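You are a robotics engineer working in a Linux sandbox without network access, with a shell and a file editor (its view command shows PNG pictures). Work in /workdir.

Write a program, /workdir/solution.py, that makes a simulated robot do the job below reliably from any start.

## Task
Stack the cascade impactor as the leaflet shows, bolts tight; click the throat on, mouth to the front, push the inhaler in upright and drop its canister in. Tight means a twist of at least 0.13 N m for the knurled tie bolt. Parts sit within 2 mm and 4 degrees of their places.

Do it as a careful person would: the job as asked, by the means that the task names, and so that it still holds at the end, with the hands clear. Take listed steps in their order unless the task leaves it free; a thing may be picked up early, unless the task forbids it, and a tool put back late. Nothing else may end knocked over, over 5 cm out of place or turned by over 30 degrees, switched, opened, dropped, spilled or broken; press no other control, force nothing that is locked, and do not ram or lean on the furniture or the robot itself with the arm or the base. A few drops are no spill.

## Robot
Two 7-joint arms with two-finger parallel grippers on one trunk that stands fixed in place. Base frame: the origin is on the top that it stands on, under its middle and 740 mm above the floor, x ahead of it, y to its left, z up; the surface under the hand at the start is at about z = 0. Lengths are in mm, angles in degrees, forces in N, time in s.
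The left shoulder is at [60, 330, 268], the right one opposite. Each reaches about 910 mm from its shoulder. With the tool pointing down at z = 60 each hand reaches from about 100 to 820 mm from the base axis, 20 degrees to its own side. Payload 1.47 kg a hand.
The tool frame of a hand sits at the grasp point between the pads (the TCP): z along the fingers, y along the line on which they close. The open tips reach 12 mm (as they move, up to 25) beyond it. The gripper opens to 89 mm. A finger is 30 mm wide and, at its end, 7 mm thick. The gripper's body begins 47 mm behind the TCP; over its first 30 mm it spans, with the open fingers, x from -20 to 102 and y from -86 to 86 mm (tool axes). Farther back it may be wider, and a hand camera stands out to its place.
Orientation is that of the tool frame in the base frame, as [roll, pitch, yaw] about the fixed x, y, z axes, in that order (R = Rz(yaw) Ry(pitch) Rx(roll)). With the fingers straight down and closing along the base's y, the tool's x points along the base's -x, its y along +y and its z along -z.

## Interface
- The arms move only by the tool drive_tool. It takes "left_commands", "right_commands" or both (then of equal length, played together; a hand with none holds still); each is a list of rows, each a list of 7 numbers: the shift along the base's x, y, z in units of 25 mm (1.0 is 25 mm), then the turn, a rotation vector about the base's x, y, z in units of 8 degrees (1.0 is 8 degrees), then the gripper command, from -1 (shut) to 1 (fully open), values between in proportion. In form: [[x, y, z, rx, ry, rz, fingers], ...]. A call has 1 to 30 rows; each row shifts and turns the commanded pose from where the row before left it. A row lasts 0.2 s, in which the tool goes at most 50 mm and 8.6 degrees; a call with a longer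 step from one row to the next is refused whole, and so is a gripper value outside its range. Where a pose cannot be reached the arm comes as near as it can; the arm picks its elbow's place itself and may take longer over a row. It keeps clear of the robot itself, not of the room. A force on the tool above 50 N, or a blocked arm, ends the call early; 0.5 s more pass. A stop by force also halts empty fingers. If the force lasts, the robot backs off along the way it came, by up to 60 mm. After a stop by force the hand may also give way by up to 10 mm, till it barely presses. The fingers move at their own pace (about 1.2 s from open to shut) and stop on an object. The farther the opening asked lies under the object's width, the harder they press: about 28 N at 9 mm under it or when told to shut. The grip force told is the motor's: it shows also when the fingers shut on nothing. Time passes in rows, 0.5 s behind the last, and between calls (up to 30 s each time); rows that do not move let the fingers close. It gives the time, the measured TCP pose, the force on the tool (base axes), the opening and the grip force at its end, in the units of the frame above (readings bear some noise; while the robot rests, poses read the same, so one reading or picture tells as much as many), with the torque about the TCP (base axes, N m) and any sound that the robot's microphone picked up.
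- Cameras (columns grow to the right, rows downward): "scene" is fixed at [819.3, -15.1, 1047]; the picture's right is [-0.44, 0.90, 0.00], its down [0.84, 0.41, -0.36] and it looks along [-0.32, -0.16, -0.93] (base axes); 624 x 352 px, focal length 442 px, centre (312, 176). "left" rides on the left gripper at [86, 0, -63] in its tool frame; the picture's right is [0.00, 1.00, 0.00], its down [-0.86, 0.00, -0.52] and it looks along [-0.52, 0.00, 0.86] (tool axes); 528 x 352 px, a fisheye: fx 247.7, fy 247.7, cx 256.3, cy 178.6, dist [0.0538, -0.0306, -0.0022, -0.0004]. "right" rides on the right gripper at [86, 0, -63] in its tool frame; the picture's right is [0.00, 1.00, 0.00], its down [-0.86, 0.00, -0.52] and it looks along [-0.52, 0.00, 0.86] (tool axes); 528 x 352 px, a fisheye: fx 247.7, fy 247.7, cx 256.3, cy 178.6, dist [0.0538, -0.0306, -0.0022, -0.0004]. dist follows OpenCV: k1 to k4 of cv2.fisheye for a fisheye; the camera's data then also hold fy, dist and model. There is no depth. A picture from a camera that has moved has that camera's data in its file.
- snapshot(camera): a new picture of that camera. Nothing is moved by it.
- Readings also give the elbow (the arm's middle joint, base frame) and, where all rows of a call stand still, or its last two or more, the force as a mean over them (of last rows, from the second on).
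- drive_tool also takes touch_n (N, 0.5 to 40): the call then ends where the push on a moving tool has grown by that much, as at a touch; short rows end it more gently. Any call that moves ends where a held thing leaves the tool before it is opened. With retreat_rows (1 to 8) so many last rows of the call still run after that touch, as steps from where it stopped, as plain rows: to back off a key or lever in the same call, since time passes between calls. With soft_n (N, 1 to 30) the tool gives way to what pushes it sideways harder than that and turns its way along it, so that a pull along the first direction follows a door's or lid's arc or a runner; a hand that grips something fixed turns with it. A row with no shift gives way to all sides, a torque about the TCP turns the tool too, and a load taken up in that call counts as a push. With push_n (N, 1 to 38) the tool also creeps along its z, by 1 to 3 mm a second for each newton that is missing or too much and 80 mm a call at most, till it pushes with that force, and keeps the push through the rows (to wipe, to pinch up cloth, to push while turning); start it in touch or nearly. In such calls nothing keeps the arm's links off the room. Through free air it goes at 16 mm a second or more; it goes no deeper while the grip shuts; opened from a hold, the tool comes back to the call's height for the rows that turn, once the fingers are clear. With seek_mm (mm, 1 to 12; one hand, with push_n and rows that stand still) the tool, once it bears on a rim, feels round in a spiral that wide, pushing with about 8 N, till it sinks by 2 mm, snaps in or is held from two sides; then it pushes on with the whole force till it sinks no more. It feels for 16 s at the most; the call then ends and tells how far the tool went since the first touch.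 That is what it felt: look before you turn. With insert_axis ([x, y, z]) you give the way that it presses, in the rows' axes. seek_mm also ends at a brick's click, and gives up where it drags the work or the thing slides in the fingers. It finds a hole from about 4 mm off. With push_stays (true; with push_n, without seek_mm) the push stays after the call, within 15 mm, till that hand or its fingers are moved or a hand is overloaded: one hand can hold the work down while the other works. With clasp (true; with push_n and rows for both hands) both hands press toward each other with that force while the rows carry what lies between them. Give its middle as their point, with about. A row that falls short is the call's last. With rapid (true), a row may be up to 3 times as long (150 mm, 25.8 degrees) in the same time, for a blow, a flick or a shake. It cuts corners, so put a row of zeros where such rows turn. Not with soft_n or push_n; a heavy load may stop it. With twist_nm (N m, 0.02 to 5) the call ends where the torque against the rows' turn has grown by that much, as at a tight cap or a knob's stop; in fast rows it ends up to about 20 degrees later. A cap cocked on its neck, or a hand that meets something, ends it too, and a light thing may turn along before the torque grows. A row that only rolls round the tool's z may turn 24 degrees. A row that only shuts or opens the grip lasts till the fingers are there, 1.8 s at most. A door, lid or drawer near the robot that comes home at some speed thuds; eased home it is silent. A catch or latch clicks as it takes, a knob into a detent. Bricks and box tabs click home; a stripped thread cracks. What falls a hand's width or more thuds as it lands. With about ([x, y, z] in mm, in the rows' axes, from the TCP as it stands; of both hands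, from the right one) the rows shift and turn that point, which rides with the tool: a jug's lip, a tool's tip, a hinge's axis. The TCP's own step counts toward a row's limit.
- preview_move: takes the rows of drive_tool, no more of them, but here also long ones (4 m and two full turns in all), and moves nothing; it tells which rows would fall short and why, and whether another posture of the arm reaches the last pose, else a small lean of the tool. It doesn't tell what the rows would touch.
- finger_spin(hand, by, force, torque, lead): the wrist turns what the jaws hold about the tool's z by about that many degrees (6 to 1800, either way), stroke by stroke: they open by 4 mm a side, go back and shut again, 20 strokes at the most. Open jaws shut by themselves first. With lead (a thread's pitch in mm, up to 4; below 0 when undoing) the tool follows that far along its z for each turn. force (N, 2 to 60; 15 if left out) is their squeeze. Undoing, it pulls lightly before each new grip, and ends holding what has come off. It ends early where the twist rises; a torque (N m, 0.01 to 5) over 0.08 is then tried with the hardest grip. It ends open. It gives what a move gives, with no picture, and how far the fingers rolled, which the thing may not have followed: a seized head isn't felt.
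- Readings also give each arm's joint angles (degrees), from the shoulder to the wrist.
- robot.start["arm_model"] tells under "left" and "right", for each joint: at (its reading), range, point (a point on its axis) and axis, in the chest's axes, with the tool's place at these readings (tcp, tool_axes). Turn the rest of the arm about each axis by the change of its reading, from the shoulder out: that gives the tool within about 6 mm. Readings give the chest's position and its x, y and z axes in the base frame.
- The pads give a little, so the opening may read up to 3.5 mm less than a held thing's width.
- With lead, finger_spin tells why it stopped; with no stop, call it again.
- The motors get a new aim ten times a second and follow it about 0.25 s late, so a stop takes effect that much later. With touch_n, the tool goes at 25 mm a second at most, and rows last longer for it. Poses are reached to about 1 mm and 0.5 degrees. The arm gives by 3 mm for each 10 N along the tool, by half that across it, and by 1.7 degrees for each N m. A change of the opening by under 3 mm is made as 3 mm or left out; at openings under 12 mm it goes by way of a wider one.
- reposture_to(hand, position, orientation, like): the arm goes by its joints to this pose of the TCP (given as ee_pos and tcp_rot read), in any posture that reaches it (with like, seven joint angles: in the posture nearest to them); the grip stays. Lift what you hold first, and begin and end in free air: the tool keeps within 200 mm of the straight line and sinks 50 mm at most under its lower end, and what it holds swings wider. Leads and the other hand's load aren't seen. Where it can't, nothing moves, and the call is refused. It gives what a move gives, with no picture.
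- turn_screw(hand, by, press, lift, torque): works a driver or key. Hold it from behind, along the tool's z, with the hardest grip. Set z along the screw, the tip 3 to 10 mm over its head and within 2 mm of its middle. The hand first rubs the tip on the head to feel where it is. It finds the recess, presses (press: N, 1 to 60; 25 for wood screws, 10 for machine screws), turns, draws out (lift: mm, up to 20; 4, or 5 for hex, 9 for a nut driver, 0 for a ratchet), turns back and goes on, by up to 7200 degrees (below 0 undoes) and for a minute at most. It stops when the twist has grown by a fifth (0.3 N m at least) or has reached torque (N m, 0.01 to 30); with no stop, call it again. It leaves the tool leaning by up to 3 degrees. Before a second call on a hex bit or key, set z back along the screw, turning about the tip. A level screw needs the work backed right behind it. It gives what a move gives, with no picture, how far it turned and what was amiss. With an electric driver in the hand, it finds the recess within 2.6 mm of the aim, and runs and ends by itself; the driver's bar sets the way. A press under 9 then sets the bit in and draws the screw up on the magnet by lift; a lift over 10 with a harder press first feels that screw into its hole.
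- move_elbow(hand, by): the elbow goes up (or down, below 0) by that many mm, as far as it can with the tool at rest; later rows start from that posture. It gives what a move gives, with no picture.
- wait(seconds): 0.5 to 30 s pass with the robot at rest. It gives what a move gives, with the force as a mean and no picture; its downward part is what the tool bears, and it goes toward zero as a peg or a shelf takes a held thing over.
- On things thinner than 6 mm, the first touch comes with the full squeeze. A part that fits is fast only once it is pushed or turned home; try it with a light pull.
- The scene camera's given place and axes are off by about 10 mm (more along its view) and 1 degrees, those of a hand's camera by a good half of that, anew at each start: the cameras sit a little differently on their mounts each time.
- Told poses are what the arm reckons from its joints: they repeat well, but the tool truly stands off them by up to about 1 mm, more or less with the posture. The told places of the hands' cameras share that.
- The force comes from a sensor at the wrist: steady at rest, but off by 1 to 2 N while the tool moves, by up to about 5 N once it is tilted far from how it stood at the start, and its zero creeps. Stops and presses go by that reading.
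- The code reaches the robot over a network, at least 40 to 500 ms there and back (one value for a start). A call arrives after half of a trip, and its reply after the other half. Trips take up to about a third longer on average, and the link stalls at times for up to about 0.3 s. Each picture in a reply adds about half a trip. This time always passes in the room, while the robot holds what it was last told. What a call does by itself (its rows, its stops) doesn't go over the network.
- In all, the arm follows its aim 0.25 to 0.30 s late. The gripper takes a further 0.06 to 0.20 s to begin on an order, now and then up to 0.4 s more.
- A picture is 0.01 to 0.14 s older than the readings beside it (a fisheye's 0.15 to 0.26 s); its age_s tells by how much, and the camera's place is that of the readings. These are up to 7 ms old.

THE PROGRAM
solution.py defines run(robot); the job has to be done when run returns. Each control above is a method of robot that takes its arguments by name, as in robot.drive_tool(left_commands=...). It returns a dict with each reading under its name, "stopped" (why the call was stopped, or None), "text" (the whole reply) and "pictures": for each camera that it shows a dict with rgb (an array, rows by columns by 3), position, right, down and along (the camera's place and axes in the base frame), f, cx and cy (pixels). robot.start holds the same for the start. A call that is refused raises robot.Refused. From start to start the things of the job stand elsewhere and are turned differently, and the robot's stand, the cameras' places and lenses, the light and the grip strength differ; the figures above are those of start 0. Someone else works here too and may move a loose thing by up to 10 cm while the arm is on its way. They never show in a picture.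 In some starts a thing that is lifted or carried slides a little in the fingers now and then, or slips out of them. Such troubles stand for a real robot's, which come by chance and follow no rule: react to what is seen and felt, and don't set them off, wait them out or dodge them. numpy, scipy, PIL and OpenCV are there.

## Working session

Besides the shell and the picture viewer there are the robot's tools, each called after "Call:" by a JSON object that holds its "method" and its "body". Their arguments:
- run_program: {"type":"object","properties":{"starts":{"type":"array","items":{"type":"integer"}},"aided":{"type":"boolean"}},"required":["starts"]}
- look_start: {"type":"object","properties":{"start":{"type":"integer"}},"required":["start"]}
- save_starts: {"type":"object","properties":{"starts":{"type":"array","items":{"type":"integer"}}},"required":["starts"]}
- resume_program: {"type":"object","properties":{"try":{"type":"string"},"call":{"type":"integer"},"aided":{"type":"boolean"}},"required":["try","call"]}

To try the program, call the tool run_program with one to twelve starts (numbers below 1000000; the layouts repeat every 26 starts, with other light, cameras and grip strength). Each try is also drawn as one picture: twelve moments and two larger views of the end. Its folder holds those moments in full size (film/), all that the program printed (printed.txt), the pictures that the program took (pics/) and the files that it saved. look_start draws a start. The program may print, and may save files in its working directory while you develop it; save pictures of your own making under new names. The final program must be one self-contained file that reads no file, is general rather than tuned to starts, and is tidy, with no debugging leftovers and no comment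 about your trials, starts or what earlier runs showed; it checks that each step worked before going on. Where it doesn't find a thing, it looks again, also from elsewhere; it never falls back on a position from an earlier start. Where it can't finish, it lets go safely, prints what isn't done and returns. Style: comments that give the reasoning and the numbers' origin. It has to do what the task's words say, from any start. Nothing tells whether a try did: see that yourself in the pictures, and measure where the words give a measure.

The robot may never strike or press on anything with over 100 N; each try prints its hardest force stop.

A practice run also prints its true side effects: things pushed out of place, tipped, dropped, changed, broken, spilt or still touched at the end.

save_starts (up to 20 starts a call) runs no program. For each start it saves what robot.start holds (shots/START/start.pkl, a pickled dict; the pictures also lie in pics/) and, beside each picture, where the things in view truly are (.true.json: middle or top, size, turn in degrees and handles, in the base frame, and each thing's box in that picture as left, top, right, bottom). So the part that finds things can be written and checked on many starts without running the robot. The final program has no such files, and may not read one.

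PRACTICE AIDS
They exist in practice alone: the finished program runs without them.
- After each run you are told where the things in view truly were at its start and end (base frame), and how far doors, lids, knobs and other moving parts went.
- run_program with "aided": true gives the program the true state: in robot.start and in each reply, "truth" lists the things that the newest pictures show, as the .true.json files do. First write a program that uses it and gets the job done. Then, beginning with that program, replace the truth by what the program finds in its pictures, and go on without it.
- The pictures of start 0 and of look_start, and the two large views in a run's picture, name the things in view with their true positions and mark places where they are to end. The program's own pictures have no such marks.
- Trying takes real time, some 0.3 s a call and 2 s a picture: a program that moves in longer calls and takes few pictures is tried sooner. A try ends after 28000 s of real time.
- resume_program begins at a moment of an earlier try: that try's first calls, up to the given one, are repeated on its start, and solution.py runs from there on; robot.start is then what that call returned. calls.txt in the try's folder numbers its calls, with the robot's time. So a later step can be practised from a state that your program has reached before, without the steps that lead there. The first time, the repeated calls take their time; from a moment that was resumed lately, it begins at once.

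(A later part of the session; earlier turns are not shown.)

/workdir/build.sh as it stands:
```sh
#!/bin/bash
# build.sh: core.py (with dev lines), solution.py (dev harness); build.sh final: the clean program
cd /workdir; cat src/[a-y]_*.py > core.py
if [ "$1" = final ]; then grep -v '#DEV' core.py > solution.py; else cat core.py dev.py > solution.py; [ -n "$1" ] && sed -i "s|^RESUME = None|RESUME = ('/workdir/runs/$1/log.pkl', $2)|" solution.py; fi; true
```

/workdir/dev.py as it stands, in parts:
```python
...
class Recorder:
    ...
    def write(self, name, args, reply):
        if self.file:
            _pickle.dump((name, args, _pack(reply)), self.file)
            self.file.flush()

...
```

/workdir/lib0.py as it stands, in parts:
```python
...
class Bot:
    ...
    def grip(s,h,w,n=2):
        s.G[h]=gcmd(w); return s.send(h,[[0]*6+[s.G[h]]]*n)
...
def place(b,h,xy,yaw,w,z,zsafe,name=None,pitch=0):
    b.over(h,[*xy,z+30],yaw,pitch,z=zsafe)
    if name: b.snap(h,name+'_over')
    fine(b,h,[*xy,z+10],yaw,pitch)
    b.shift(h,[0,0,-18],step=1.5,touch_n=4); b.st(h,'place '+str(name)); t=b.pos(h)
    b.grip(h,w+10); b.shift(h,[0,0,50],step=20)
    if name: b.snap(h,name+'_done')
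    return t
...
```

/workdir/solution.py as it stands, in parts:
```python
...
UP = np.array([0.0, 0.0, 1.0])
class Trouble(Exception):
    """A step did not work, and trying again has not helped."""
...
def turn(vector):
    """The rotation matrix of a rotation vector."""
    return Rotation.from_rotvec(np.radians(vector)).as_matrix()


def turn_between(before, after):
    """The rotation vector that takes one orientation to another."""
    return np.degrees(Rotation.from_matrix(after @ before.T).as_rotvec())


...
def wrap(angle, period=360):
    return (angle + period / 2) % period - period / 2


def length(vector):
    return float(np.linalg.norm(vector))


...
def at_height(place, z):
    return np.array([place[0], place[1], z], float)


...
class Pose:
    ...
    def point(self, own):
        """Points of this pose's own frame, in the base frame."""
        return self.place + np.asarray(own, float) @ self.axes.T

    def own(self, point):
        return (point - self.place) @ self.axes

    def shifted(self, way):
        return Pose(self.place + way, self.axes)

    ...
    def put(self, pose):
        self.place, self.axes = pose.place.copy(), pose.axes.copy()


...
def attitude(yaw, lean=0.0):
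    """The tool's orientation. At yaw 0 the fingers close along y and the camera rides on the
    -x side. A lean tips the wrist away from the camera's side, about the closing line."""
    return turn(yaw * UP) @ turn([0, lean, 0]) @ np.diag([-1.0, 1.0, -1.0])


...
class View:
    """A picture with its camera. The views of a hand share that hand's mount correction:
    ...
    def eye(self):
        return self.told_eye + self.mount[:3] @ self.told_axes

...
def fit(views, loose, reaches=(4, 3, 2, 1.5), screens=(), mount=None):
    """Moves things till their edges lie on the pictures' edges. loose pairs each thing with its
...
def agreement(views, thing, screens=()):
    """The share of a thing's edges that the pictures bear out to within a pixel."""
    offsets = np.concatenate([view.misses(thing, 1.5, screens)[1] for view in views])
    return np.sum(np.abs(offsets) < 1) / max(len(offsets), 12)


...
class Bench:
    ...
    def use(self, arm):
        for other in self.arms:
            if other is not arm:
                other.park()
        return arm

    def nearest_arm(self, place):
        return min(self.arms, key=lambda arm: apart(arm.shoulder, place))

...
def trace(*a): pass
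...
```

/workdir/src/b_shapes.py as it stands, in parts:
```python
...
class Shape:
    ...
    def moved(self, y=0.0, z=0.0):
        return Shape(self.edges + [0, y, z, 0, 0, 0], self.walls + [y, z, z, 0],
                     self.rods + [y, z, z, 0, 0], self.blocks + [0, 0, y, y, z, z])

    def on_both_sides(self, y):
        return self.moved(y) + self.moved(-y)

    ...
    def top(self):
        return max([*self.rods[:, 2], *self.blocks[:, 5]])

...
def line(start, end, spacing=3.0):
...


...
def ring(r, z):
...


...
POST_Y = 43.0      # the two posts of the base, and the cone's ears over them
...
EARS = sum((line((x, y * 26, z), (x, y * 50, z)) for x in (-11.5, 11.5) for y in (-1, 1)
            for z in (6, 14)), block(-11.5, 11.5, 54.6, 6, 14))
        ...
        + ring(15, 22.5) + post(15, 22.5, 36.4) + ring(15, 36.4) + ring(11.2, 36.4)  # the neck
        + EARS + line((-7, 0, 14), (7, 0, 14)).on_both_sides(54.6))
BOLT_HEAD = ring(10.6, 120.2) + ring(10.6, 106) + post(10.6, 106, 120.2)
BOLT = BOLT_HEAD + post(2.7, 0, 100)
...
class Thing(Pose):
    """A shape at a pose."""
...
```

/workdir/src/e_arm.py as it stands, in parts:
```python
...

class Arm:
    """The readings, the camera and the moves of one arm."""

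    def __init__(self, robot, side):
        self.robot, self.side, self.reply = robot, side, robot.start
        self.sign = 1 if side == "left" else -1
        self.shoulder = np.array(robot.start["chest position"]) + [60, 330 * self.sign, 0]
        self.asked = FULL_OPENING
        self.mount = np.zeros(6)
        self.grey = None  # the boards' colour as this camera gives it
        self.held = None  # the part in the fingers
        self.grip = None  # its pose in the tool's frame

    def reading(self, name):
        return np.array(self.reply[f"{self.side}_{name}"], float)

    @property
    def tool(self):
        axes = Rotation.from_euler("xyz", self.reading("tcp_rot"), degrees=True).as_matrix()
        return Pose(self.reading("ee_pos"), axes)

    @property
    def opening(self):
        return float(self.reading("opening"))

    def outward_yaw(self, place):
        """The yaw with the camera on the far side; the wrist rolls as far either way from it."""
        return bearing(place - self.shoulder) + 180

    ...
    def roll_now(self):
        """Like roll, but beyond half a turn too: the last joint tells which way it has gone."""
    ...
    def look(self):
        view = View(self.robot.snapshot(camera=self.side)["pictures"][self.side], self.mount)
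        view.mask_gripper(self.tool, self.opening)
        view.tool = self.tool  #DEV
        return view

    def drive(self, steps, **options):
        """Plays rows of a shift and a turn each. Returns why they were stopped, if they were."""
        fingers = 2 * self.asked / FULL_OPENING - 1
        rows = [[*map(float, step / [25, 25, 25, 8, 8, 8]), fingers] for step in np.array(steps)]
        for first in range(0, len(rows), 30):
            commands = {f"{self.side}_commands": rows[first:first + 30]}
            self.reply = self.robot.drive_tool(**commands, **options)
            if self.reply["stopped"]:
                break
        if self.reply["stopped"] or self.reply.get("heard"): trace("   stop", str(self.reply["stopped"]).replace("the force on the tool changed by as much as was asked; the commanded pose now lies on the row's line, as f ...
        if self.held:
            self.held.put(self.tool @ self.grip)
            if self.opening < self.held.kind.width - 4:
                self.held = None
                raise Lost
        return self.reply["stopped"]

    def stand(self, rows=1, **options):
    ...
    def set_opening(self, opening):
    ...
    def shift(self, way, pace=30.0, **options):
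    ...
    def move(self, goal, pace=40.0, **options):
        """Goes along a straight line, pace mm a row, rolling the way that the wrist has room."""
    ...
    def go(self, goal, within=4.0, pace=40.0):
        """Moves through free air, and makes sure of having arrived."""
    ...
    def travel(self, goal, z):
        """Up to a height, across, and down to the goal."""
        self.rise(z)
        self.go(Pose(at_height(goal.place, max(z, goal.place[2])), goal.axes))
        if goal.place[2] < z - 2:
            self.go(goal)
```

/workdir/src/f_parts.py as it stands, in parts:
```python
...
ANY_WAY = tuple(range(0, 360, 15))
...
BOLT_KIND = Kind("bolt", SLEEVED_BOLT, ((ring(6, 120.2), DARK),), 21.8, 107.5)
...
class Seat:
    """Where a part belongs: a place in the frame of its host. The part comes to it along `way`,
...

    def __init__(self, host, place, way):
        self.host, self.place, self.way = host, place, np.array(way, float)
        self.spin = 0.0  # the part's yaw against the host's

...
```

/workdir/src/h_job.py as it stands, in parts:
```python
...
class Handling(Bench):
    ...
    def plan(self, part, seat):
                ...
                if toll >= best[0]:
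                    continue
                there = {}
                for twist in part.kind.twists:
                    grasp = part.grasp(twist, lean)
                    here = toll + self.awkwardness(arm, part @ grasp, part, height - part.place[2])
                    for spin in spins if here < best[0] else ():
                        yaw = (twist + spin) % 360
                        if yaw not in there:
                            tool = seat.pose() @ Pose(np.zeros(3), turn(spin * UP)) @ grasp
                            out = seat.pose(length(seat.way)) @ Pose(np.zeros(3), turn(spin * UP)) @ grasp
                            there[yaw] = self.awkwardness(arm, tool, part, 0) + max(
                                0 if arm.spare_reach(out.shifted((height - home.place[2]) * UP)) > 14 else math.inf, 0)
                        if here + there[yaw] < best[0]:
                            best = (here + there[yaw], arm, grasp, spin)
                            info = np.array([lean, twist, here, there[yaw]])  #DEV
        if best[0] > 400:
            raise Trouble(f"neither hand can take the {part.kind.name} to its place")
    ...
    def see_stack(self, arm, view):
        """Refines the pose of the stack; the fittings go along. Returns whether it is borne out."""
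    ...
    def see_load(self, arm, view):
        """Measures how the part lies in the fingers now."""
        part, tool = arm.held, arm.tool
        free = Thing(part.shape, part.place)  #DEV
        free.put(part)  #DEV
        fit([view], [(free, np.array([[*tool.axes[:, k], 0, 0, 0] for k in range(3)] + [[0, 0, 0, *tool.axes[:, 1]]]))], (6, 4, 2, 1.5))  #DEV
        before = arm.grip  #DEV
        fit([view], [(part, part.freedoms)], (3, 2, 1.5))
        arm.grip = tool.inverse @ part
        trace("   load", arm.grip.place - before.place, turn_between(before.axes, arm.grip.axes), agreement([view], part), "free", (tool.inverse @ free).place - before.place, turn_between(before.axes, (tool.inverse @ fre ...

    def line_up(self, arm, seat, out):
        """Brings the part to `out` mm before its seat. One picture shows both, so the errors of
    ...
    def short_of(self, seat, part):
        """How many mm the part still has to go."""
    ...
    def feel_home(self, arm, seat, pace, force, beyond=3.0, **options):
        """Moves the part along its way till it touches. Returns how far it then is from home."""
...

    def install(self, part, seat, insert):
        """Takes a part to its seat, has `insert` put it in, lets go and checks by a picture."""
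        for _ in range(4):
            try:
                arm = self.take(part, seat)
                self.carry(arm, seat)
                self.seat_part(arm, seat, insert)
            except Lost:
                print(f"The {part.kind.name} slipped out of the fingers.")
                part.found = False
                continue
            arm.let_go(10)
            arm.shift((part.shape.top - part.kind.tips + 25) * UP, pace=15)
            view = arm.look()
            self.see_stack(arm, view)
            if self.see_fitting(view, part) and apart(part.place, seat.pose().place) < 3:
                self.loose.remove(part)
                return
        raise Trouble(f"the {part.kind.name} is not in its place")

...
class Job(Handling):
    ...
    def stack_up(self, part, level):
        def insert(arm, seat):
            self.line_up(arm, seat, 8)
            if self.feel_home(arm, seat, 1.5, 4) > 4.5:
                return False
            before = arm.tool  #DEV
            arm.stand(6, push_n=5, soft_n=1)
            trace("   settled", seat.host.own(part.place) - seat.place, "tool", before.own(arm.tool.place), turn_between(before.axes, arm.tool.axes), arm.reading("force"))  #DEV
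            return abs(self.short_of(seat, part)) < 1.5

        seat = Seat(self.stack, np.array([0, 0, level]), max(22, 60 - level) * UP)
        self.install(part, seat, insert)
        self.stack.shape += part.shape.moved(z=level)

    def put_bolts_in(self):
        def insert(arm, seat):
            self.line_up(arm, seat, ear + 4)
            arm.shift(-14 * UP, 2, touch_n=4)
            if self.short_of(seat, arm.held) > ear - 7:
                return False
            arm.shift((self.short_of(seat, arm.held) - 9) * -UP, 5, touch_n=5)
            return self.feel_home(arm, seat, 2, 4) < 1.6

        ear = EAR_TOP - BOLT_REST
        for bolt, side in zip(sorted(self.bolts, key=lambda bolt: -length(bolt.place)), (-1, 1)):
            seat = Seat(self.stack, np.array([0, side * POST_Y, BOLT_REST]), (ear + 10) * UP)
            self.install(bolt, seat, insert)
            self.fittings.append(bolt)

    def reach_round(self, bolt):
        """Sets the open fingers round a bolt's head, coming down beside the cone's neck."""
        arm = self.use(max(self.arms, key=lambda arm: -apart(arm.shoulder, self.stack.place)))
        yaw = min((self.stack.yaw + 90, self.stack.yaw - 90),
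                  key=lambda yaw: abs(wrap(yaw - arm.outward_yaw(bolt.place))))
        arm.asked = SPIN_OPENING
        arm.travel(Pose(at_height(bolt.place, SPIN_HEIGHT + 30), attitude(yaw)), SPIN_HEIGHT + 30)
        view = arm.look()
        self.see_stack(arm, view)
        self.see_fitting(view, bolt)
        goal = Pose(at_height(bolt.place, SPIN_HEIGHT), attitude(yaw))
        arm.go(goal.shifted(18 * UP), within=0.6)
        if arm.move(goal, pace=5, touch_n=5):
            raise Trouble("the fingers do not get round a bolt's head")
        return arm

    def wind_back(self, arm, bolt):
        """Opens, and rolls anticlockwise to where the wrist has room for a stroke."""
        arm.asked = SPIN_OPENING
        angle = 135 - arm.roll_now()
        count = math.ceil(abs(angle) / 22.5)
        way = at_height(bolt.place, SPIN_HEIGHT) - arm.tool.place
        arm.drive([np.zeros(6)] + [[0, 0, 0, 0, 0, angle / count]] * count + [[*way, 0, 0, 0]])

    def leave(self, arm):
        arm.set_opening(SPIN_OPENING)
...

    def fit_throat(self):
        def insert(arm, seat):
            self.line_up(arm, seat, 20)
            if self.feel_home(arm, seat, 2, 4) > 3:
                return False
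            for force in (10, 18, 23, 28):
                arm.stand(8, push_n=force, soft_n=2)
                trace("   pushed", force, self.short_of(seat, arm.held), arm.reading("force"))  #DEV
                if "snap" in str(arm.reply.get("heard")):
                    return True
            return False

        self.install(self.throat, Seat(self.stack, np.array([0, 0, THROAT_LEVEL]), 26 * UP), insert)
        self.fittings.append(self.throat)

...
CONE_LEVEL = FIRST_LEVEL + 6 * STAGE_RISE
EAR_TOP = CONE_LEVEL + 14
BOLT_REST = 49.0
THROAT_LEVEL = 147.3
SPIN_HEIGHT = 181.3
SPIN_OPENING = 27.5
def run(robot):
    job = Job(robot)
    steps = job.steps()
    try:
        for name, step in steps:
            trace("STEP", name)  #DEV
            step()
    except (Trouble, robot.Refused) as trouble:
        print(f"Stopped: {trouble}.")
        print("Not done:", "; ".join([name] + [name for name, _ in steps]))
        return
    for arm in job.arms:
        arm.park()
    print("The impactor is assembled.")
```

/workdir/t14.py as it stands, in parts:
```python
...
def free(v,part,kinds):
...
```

```bash
cd /workdir && python3 - <<'E'
def sub(p, pairs):
    s=open(p).read()
    for a,b in pairs:
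        assert s.count(a)==1, (p,a,s.count(a))
        s=s.replace(a,b)
    open(p,'w').write(s)
sub('src/e_arm.py',[
("""        self.robot, self.side, self.reply = robot, side, robot.start
""","""        self.robot, self.side = robot, side
        self.read(robot.start)
        self.camera = self.tool.inverse @ camera_pose(robot.start["pictures"][side])
"""),
("""    @property
    def tool(self):
        axes = Rotation.from_euler("xyz", self.reading("tcp_rot"), degrees=True).as_matrix()
        return Pose(self.reading("ee_pos"), axes)
""","""    def read(self, reply):
        self.reply = reply
        axes = Rotation.from_euler("xyz", self.reading("tcp_rot"), degrees=True).as_matrix()
        self.tool = Pose(self.reading("ee_pos"), axes)
"""),
("""        view = View(self.robot.snapshot(camera=self.side)["pictures"][self.side], self.mount)
""","""        picture = self.robot.snapshot(camera=self.side)["pictures"][self.side]
        self.tool = camera_pose(picture) @ self.camera.inverse  # it has settled since the last move
        view = View(picture, self.mount)
"""),
("""            self.reply = self.robot.drive_tool(**commands, **options)
""","""            self.read(self.robot.drive_tool(**commands, **options))
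"""),
("""        if goal.place[2] < z - 2:
            self.go(goal)
""","""        self.lift_elbow()
        if goal.place[2] < z - 2:
            self.go(goal)

    def lift_elbow(self):
        \"\"\"Left to itself the elbow drifts aside and down, till the forearm meets the leaflet.
        The fifth joint reads about 0 while the elbow is on top.\"\"\"
        if abs(self.reading("joint angles")[4]) > 20:
            before = self.reading("joint angles")  #DEV
            self.read(self.robot.move_elbow(hand=self.side, by=200))
            trace("   elbow", self.side, before.round(), self.reading("joint angles").round(), self.reply["stopped"])  #DEV
"""),
("""class Arm:
""","""def camera_pose(picture):
    axes = np.transpose([picture[key] for key in ("right", "down", "along")])
    return Pose(picture["position"], Rotation.from_matrix(axes).as_matrix())


class Arm:
"""),
])
sub('src/b_shapes.py',[
("""        + EARS + line((-7, 0, 14), (7, 0, 14)).on_both_sides(54.6))""","""        + EARS + line((-7, 0, 14), (7, 0, 14)).on_both_sides(54.6)
        + ring(4.5, 14).on_both_sides(POST_Y))"""),
])
sub('src/f_parts.py',[
("""    def __init__(self, host, place, way):
        self.host, self.place, self.way = host, place, np.array(way, float)
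""","""    def __init__(self, host, place, way, yaws=ANY_WAY):
        self.host, self.place, self.way = host, np.array(place, float), np.array(way, float)
        self.yaws = yaws  # those of the tool, against the host's, from which the seat is in sight
"""),
])
sub('src/h_job.py',[
("""                        if yaw not in there:
""","""                        if yaw not in seat.yaws:
                            continue
                        if yaw not in there:
"""),
("""        free = Thing(part.shape, part.place)  #DEV
        free.put(part)  #DEV
        fit([view], [(free, np.array([[*tool.axes[:, k], 0, 0, 0] for k in range(3)] + [[0, 0, 0, *tool.axes[:, 1]]]))], (6, 4, 2, 1.5))  #DEV
        before = arm.grip  #DEV
        fit([view], [(part, part.freedoms)], (3, 2, 1.5))
        arm.grip = tool.inverse @ part
        trace("   load", arm.grip.place - before.place, turn_between(before.axes, arm.grip.axes), agreement([view], part), "free", (tool.inverse @ free).place - before.place, turn_between(before.axes, (tool.inverse @ free).axes)[1], agreement([view], free))  #DEV
""","""        before = tool @ arm.grip
        part.put(before)
        fit([view], [(part, part.freedoms)], (6, 4, 2, 1.5))
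        change = (part.place - before.place) @ tool.axes
        if abs(change[0]) > 1.3:
            # From the camera, a slide down the fingers looks like one across them.
            part.put(before)
            fit([view], [(part, np.hstack([tool.axes.T[1:], np.zeros((2, 3))]))], (8, 6, 4, 2, 1.5))
            trace("   SLID", (part.place - before.place) @ tool.axes)  #DEV
        arm.grip = tool.inverse @ part
        trace("   load", change, turn_between(before.axes, part.axes)[2], agreement([view], part))  #DEV
"""),
("""        self.install(part, seat, insert)
        self.stack.shape += part.shape.moved(z=level)
""","""        self.install(part, seat, insert)
        if part is self.cone:  # the plays of the stages add up, so it is kept track of by itself
            part.axes = turn(wrap(part.yaw - self.stack.yaw, 180) * UP) @ self.stack.axes
            self.fittings.append(part)
        else:
            self.stack.shape += part.shape.moved(z=level)
"""),
("""            if self.feel_home(arm, seat, 1.5, 4) > 4.5:
                return False
            before = arm.tool  #DEV
            arm.stand(6, push_n=5, soft_n=1)
            trace("   settled", seat.host.own(part.place) - seat.place, "tool", before.own(arm.tool.place), turn_between(before.axes, arm.tool.axes), arm.reading("force"))  #DEV
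            return abs(self.short_of(seat, part)) < 1.5
""","""            return self.feel_home(arm, seat, 1.5, 4) < 4.5 and abs(self.settle(arm, seat, 5)) < 1.5
"""),
("""    def install(self, part, seat, insert):
""","""    def settle(self, arm, seat, force):
        \"\"\"Presses, giving way sideways, so that the seat's bevel centres the part.\"\"\"
        before = arm.tool  #DEV
        arm.stand(6, push_n=force, soft_n=1)
        trace("   settled", seat.host.own(arm.held.place) - seat.place, "tool", before.own(arm.tool.place), turn_between(before.axes, arm.tool.axes), arm.reading("force"))  #DEV
        return self.short_of(seat, arm.held)

    def install(self, part, seat, insert):
"""),
("Seat(self.stack, np.array([0, 0, THROAT_LEVEL]), 26 * UP)","Seat(self.cone, [0, 0, THROAT_LEVEL - CONE_LEVEL], 26 * UP)"),
])
s=open('src/h_job.py').read()
a=s.index("    def put_bolts_in(self):"); b=s.index("    def fit_throat(self):")
s=s[:a]+'''    def put_bolts_in(self):
        for bolt, side in zip(sorted(self.bolts, key=lambda bolt: -length(bolt.place)), (-1, 1)):
            self.put_bolt_in(bolt, side)

    def put_bolt_in(self, bolt, side):
        """Through the cone's ear first; then toward the post, and the loose cone goes along."""
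        def insert(arm, seat):
            self.line_up(arm, seat, ear + 4)
            arm.shift(-16 * UP, 2, touch_n=2)
            if self.short_of(seat, bolt) > ear - 7:
                return False
            over_post = self.stack.point([0, side * POST_Y, BOLT_REST + 12])
            trace("   to post", over_post - bolt.place)  #DEV
            arm.shift(over_post - bolt.place, 5, touch_n=5)
            return self.feel_home(arm, seat, 1.5, 3) < 8 and self.settle(arm, seat, 3) < 4.5

        ear = EAR_TOP - BOLT_REST
        from_outside = [(yaw - 90 * side) % 360 for yaw in range(-45, 46, 15)]
        seat = Seat(self.cone, [0, side * POST_Y, BOLT_REST - CONE_LEVEL], (ear + 10) * UP, from_outside)
        self.install(bolt, seat, insert)
        self.fittings.append(bolt)

    def reach_round(self, bolt):
        """Sets the open fingers round a bolt's head, coming down beside the cone's neck. Pictures
        from opposite sides give the head's middle free of the camera's errors."""
        arm = self.use(self.nearest_arm(self.stack.place))
        outward = arm.outward_yaw(bolt.place)
        roll = np.clip((self.stack.yaw + 90 - outward) % 180, 25, 155)
        arm.asked, views = SPIN_OPENING, []
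        for yaw in (outward + roll - 180, outward + roll):
            arm.travel(Pose(at_height(bolt.place, SPIN_HEIGHT + 25), attitude(yaw)), SPIN_HEIGHT + 25)
            views.append(arm.look())
            self.see_stack(arm, views[-1])
        head = Thing(BOLT_HEAD, bolt.place)
        fit(views, [(head, np.eye(6)[:3])], (8, 6, 4, 2, 1.5))
        trace("   head", self.stack.own(head.place), head.place - bolt.place, agreement(views, head), roll)  #DEV
        if agreement(views, head) < 0.5:
            raise Trouble("a bolt's head is not where it was")
        bolt.place[:2] = head.place[:2]
        goal = Pose(at_height(bolt.place, SPIN_HEIGHT), attitude(yaw))
        arm.go(goal.shifted(16 * UP), within=0.6)
        if arm.move(goal, pace=4, touch_n=4):
            raise Trouble("the fingers do not get round a bolt's head")
        return arm

    def wind_back(self, arm):
        """Opens, and rolls anticlockwise to where the wrist has room for a stroke."""
        arm.set_opening(SPIN_OPENING)
        angle = 135 - arm.roll_now()
        count = math.ceil(abs(angle) / 22.5)
        upright = turn_between(arm.tool.axes, attitude(arm.tool.yaw))
        rise = SPIN_HEIGHT - arm.tool.place[2]
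        arm.drive([[0, 0, rise, *upright]] + [[0, 0, 0, 0, 0, angle / count]] * count)

    def leave(self, arm):
        arm.set_opening(SPIN_OPENING)
        arm.shift(25 * UP, pace=12)

    def run_down(self, bolt):
        arm = self.reach_round(bolt)
        for stroke in range(14):
            zero = arm.reading("ft_torque")[2]  #DEV
            start = arm.tool  #DEV
            arm.asked = BOLT_KIND.width - 4.8
            count = math.ceil((arm.roll_now() + 130) / 22.5)
            stopped = arm.drive([np.zeros(6)] * 2 + [[0, 0, 0, 0, 0, -22.5]] * count, twist_nm=0.12, soft_n=2)
            trace("   stroke", stroke, arm.roll_now(), arm.reading("ft_torque")[2] - zero, arm.reading("force"), arm.opening, float(arm.reading("grip_force")), start.place - at_height(bolt.place, SPIN_HEIGHT), arm.tool.place - at_height(bolt.place, SPIN_HEIGHT), arm.tool.axes[:2, 2] * 57.3)  #DEV
            if stopped and stroke > 5:
                self.leave(arm)
                bolt.place[2] = BOLT_REST - 6
                return
            self.wind_back(arm)
        raise Trouble("a bolt does not seat")

    def tighten(self, bolt, wanted):
        arm = self.reach_round(bolt)
        self.wind_back(arm)
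        zero = arm.reading("ft_torque")[2]
        arm.asked = 0
        arm.stand(3, soft_n=2)
        twists = []
        for _ in range(17):
            arm.drive([[0, 0, 0, 0, 0, -5]] * 3 + [np.zeros(6)])
            twists.append(arm.reading("ft_torque")[2] - zero)
            if min(twists[-2:]) > wanted and len(twists) > 1:
                break
        trace("   twists", np.array(twists), arm.reading("force"), float(arm.reading("grip_force")))  #DEV
        self.leave(arm)
        return np.mean(twists[-2:])

    def tighten_bolts(self):
        for bolt in self.bolts:
            self.run_down(bolt)
        for bolt in self.bolts:
            self.tighten(bolt, 0.09)
        for bolt in self.bolts:
            if self.tighten(bolt, 0.17) < 0.13:
                print("A bolt is not tight.")

'''+s[b:]
s=s.replace('''print("Not done:", "; ".join([name] + [name for name, _ in steps]))''','''print("Not done:", "; ".join([name] + [name for name, _ in steps])[:60])''')
open('src/h_job.py','w').write(s)
E
./build.sh; python3 -c "exec(open('solution.py').read())"
```

```text
(no output)
```

Call:
{"method": "run_program", "body": {"starts": [0,6,2,11]}}

```text
start 0: the program ran to its end; ended at 815 s after 449 calls; force stops 0; side effects: none; picture: runs/024_start0/film.png
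truly, at the start (base frame, mm): impactor base middle [529.0, -98.0, 26.0], turned 75.0 degrees; black filter cassette middle [624.0, 190.0, 14.0], turned 95.0 degrees; purple impactor stage middle [448.0, -441.0, 19.0], turned 95.0 degrees; collection cup middle [629.0, 122.0, 14.0], turned 95.0 degrees; blue impactor stage middle [535.0, -433.0, 19.0], turned 95.0 degrees; collection cup middle [635.0, 55.0, 14.0], turned 95.0 degrees; green impactor stage middle [440.0, -355.0, 19.0], turned 95.0 degrees; collection cup middle [606.0, -256.0, 14.0], turned 95.0 degrees; yellow impactor stage middle [520.0, -262.0, 19.0], turned 95.0 degrees; collection cup middle [614.0, -340.0, 14.0], turned 95.0 degrees; orange impactor stage middle [433.0, -270.0, 19.0], turned 95.0 degrees; collection cup middle [621.0, -425.0, 14.0], turned 95.0 degrees; red impactor stage middle [527.0, -348.0, 19.0], turned 95.0 degrees; inlet cone middle [459.0, 77.0, 26.0], turned 95.0 degrees; test inhaler middle [557.0, 61.0, 36.0], turned 95.0 degrees; test canister middle [553.0, 158.0, 36.0], turned 95.0 degrees
truly, at the end (base frame, mm): impactor base middle [529.0, -98.0, 26.0], turned 75.0 degrees; purple impactor stage middle [540.0, -100.0, 31.0], turned 154.0 degrees; blue impactor stage middle [540.0, -99.0, 49.0], turned 154.0 degrees; green impactor stage middle [539.0, -100.0, 67.0], turned 123.0 degrees; yellow impactor stage middle [540.0, -100.0, 85.0], turned 108.0 degrees; orange impactor stage middle [540.0, -101.0, 103.0], turned 108.0 degrees; red impactor stage middle [540.0, -101.0, 121.0], turned 123.0 degrees; inlet cone middle [540.0, -99.0, 149.0], turned 74.0 degrees; test inhaler middle [557.0, 61.0, 36.0], turned 95.0 degrees; test canister middle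 [553.0, 158.0, 36.0], turned 95.0 degrees; knurled tie bolt middle [551.0, -59.0, 102.0], turned 67.0 degrees; knurled tie bolt middle [527.0, -146.0, 114.0], turned 14.0 degrees; throat middle [445.0, 173.0, 36.0], turned 95.0 degrees; stage board middle [524.0, -348.0, 4.0], turned 95.0 degrees; inlet board middle [532.0, 145.0, 33.0], turned 95.0 degrees; impactor leaflet middle [230.0, -381.0, 133.0], turned 92.0 degrees
Stopped: a bolt does not seat.
Not done: tighten the bolts; click the throat on; push the inhaler in;
calls 449 clock 814.7 real 1326 cpu 25

start 6: the program ran to its end; ended at 739 s after 468 calls; force stops 0; side effects: none; picture: runs/024_start6/film.png
truly, at the start (base frame, mm): impactor base middle [361.0, -99.0, 26.0], turned 138.0 degrees; black filter cassette middle [242.0, 154.0, 14.0], turned 135.0 degrees; purple impactor stage middle [550.0, -414.0, 19.0], turned 132.0 degrees; collection cup middle [290.0, 106.0, 14.0], turned 135.0 degrees; blue impactor stage middle [615.0, -356.0, 19.0], turned 132.0 degrees; collection cup middle [338.0, 58.0, 14.0], turned 135.0 degrees; green impactor stage middle [492.0, -350.0, 19.0], turned 132.0 degrees; collection cup middle [564.0, -171.0, 14.0], turned 132.0 degrees; yellow impactor stage middle [499.0, -228.0, 19.0], turned 132.0 degrees; collection cup middle [621.0, -234.0, 14.0], turned 132.0 degrees; orange impactor stage middle [435.0, -287.0, 19.0], turned 132.0 degrees; collection cup middle [678.0, -297.0, 14.0], turned 132.0 degrees; red impactor stage middle [557.0, -292.0, 19.0], turned 132.0 degrees; inlet cone middle [190.0, -39.0, 26.0], turned 135.0 degrees; test inhaler middle [274.0, 13.0, 36.0], turned 135.0 degrees; test canister middle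 [209.0, 84.0, 36.0], turned 135.0 degrees
truly, at the end (base frame, mm): impactor base middle [361.0, -98.0, 26.0], turned 137.0 degrees; purple impactor stage middle [368.0, -90.0, 31.0], turned 134.0 degrees; blue impactor stage middle [369.0, -90.0, 49.0], turned 120.0 degrees; green impactor stage middle [368.0, -90.0, 67.0], turned 165.0 degrees; yellow impactor stage middle [368.0, -90.0, 85.0], turned 150.0 degrees; orange impactor stage middle [369.0, -90.0, 103.0], turned 165.0 degrees; red impactor stage middle [369.0, -89.0, 121.0], turned 166.0 degrees; inlet cone middle [370.0, -92.0, 150.0], turned 138.0 degrees; test inhaler middle [274.0, 13.0, 36.0], turned 135.0 degrees; test canister middle [209.0, 84.0, 36.0], turned 135.0 degrees; knurled tie bolt middle [334.0, -58.0, 114.0], turned -74.0 degrees; knurled tie bolt middle [400.0, -119.0, 102.0], turned 49.0 degrees; throat middle [117.0, 26.0, 36.0], turned 135.0 degrees; inlet board middle [202.0, 60.0, 33.0], turned 135.0 degrees; stage board middle [555.0, -294.0, 4.0], turned 132.0 degrees; impactor leaflet middle [328.0, -493.0, 133.0], turned 141.0 degrees
Stopped: a bolt does not seat.
Not done: tighten the bolts; click the throat on; push the inhaler in;
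calls 468 clock 738.7 real 1249 cpu 26

start 2: the program ran to its end; ended at 719 s after 485 calls; force stops 0; side effects: none; picture: runs/024_start2/film.png
truly, at the start (base frame, mm): impactor base middle [504.0, -92.0, 26.0], turned 56.0 degrees; black filter cassette middle [616.0, 189.0, 14.0], turned 93.0 degrees; purple impactor stage middle [433.0, -428.0, 19.0], turned 87.0 degrees; collection cup middle [620.0, 121.0, 14.0], turned 93.0 degrees; blue impactor stage middle [520.0, -433.0, 19.0], turned 87.0 degrees; collection cup middle [623.0, 53.0, 14.0], turned 93.0 degrees; green impactor stage middle [438.0, -342.0, 19.0], turned 87.0 degrees; collection cup middle [617.0, -267.0, 14.0], turned 87.0 degrees; yellow impactor stage middle [530.0, -261.0, 19.0], turned 87.0 degrees; collection cup middle [612.0, -352.0, 14.0], turned 87.0 degrees; orange impactor stage middle [443.0, -256.0, 19.0], turned 87.0 degrees; collection cup middle [607.0, -437.0, 14.0], turned 87.0 degrees; red impactor stage middle [525.0, -347.0, 19.0], turned 87.0 degrees; inlet cone middle [449.0, 80.0, 26.0], turned 93.0 degrees; test inhaler middle [546.0, 62.0, 36.0], turned 93.0 degrees; test canister middle [545.0, 159.0, 36.0], turned 93.0 degrees
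truly, at the end (base frame, mm): impactor base middle [503.0, -92.0, 26.0], turned 56.0 degrees; purple impactor stage middle [513.0, -98.0, 31.0], turned 128.0 degrees; blue impactor stage middle [514.0, -98.0, 49.0], turned 128.0 degrees; green impactor stage middle [513.0, -98.0, 67.0], turned 112.0 degrees; yellow impactor stage middle [513.0, -98.0, 85.0], turned 98.0 degrees; orange impactor stage middle [512.0, -98.0, 103.0], turned 98.0 degrees; red impactor stage middle [512.0, -98.0, 121.0], turned 113.0 degrees; inlet cone middle [513.0, -98.0, 149.0], turned 55.0 degrees; test inhaler middle [546.0, 62.0, 36.0], turned 93.0 degrees; test canister middle [545.0, 159.0, 36.0], turned 93.0 degrees; knurled tie bolt middle [537.0, -63.0, 102.0], turned 156.0 degrees; knurled tie bolt middle [488.0, -135.0, 112.0], turned -32.0 degrees; throat middle [437.0, 177.0, 36.0], turned 93.0 degrees; stage board middle [522.0, -347.0, 4.0], turned 87.0 degrees; impactor leaflet middle [262.0, -352.0, 133.0], turned 88.0 degrees; inlet board middle [523.0, 146.0, 33.0], turned 93.0 degrees
Stopped: a bolt does not seat.
Not done: tighten the bolts; click the throat on; push the inhaler in;
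calls 485 clock 719.3 real 1220 cpu 29

start 11: the program ran to its end; ended at 481 s after 323 calls; force stops 0; side effects: wj stage red is still touched; picture: runs/024_start11/film.png
truly, at the start (base frame, mm): impactor base middle [380.0, -105.0, 26.0], turned 149.0 degrees; black filter cassette middle [244.0, 155.0, 14.0], turned 134.0 degrees; purple impactor stage middle [552.0, -425.0, 19.0], turned 139.0 degrees; collection cup middle [292.0, 106.0, 14.0], turned 134.0 degrees; blue impactor stage middle [609.0, -360.0, 19.0], turned 139.0 degrees; collection cup middle [339.0, 57.0, 14.0], turned 134.0 degrees; green impactor stage middle [487.0, -368.0, 19.0], turned 139.0 degrees; collection cup middle [538.0, -181.0, 14.0], turned 139.0 degrees; yellow impactor stage middle [479.0, -246.0, 19.0], turned 139.0 degrees; collection cup middle [601.0, -237.0, 14.0], turned 139.0 degrees; orange impactor stage middle [422.0, -312.0, 19.0], turned 139.0 degrees; collection cup middle [665.0, -293.0, 14.0], turned 139.0 degrees; red impactor stage middle [544.0, -303.0, 19.0], turned 139.0 degrees; inlet cone middle [189.0, -37.0, 26.0], turned 134.0 degrees; test inhaler middle [275.0, 13.0, 36.0], turned 134.0 degrees; test canister middle [210.0, 86.0, 36.0], turned 134.0 degrees
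truly, at the end (base frame, mm): impactor base middle [380.0, -105.0, 26.0], turned 149.0 degrees; purple impactor stage middle [386.0, -95.0, 31.0], turned 153.0 degrees; collection cup middle [388.0, -92.0, 116.0], turned 131.0 degrees; blue impactor stage middle [387.0, -95.0, 49.0], turned 138.0 degrees; green impactor stage middle [386.0, -94.0, 67.0], turned 169.0 degrees; yellow impactor stage middle [386.0, -93.0, 85.0], turned 154.0 degrees; orange impactor stage middle [387.0, -93.0, 103.0], turned -177.0 degrees; red impactor stage middle [386.0, -94.0, 145.0], turned -179.0 degrees; inlet cone middle [190.0, -37.0, 26.0], turned 134.0 degrees; test inhaler middle [275.0, 13.0, 36.0], turned 134.0 degrees; test canister middle [210.0, 86.0, 36.0], turned 134.0 degrees; knurled tie bolt middle [66.0, 66.0, 68.0], turned 134.0 degrees; knurled tie bolt middle [109.0, 108.0, 68.0], turned 134.0 degrees; throat middle [117.0, 28.0, 36.0], turned 134.0 degrees; inlet board middle [203.0, 62.0, 33.0], turned 134.0 degrees; stage board middle [542.0, -305.0, 4.0], turned 139.0 degrees
Stopped: the red stage does not go home.
Not done: stack the red stage; put the cone on; put the bolts in; tigh
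calls 323 clock 480.8 real 760 cpu 21
```

```bash
cd /workdir; ls; wc -l src/*; ls runs | tail -20; cat build.sh; cat dev.py
```

```text
build.sh
core.py
dev.py
dv.py
exp1.py
exp2.py
fitdev.py
lg.py
lib0.py
m1.py
m2.py
m3.py
m4.py
m5.py
main.py
pics
pv.py
rp.py
runs
shots
solution.py
src
start0
t1.py
t10.py
t11.py
t12.py
t13.py
t14.py
t2.py
t3.py
t4.py
t5.py
t6.py
t7.py
t8.py
t9.py
v
v1.pkl
v2.pkl
v3.pkl
v5.pkl
vt.py
  131 src/a_geometry.py
  161 src/b_shapes.py
  137 src/c_view.py
  128 src/d_find.py
  150 src/e_arm.py
   71 src/f_parts.py
  174 src/g_bench.py
  388 src/h_job.py
 1340 total
018_start28
018_start39
018_start50
018_start6
018_start77
019_start0
019_start11
019_start2
019_start6
020_start11
021_start0
021_start11
021_start2
021_start6
022_start0
023_start11
024_start0
024_start11
024_start2
024_start6
#!/bin/bash
# build.sh: core.py (with dev lines), solution.py (dev harness); build.sh final: the clean program
cd /workdir; cat src/[a-y]_*.py > core.py
if [ "$1" = final ]; then grep -v '#DEV' core.py > solution.py; else cat core.py dev.py > solution.py; [ -n "$1" ] && sed -i "s|^RESUME = None|RESUME = ('/workdir/runs/$1/log.pkl', $2)|" solution.py; fi; true


# ---- development harness (not part of the final program) ----
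import pickle as _pickle, os as _os, time as _time, glob as _glob
np.set_printoptions(precision=2, suppress=True, linewidth=170)


def trace(*a):
    line = " ".join(("%.2f" % x if isinstance(x, float) else str(x)) for x in a)
    line = "[%d %.0f] " % (REC.n, REC.last["clock"]) + line
    if REC.robot is None:
        print(line)
    else:
        with open("trace.txt", "a") as f:
            f.write(line + "\n")


def _pack(reply):
    r = dict(reply)
    r["pictures"] = {c: {**p, "rgb": cv2.imencode(".png", p["rgb"])[1]} for c, p in (reply.get("pictures") or {}).items()}
    return r


def _unpack(reply):
    r = dict(reply)
    r["pictures"] = {c: {**p, "rgb": cv2.imdecode(p["rgb"], cv2.IMREAD_COLOR)} for c, p in reply["pictures"].items()}
    return r


def load_log(path):
    out = []
    with open(path, "rb") as f:
        while True:
            try:
                out.append(_pickle.load(f))
            except EOFError:
                return out


class EndOfLog(BaseException):
    pass


class Recorder:
    """Logs all calls; plays an earlier log first, if given."""

    def __init__(self, robot, played=None, path="log.pkl"):
        self.robot, self.played, self.n = robot, played or [], 0
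        self.Refused = robot.Refused if robot else ValueError
        self.file = open(path, "wb") if path else None
        self.start = _unpack(self.played[0][2]) if played else robot.start
        self.last = self.start
        self.write("start", {}, self.start)

    def write(self, name, args, reply):
        if self.file:
            _pickle.dump((name, args, _pack(reply)), self.file)
            self.file.flush()

    def __getattr__(self, name):
        def call(**args):
            self.n += 1
            if self.n < len(self.played):
                was, old, reply = self.played[self.n]
                if was != name or [k for k in old if "commands" in k] != [k for k in args if "commands" in k]:
                    print("REPLAY DIFFERS at", self.n, was, list(old), name, list(args))
                    raise EndOfLog()
                reply = _unpack(reply)
            elif self.robot is None:
                raise EndOfLog()
            else:
                reply = getattr(self.robot, name)(**args)
            self.write(name, args, reply)
            self.last = {**self.last, **reply}
            return reply
        return call


_run = run
RESUME = None


def run(robot):
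    global REC
    t = _time.time()
    REC = Recorder(robot, load_log(RESUME[0])[:RESUME[1] + 1] if RESUME else None)
    try:
        _run(REC)
    finally:
        print("calls", REC.n, "clock", REC.last["clock"], "real", round(_time.time() - t), "cpu", round(_time.process_time()))
```

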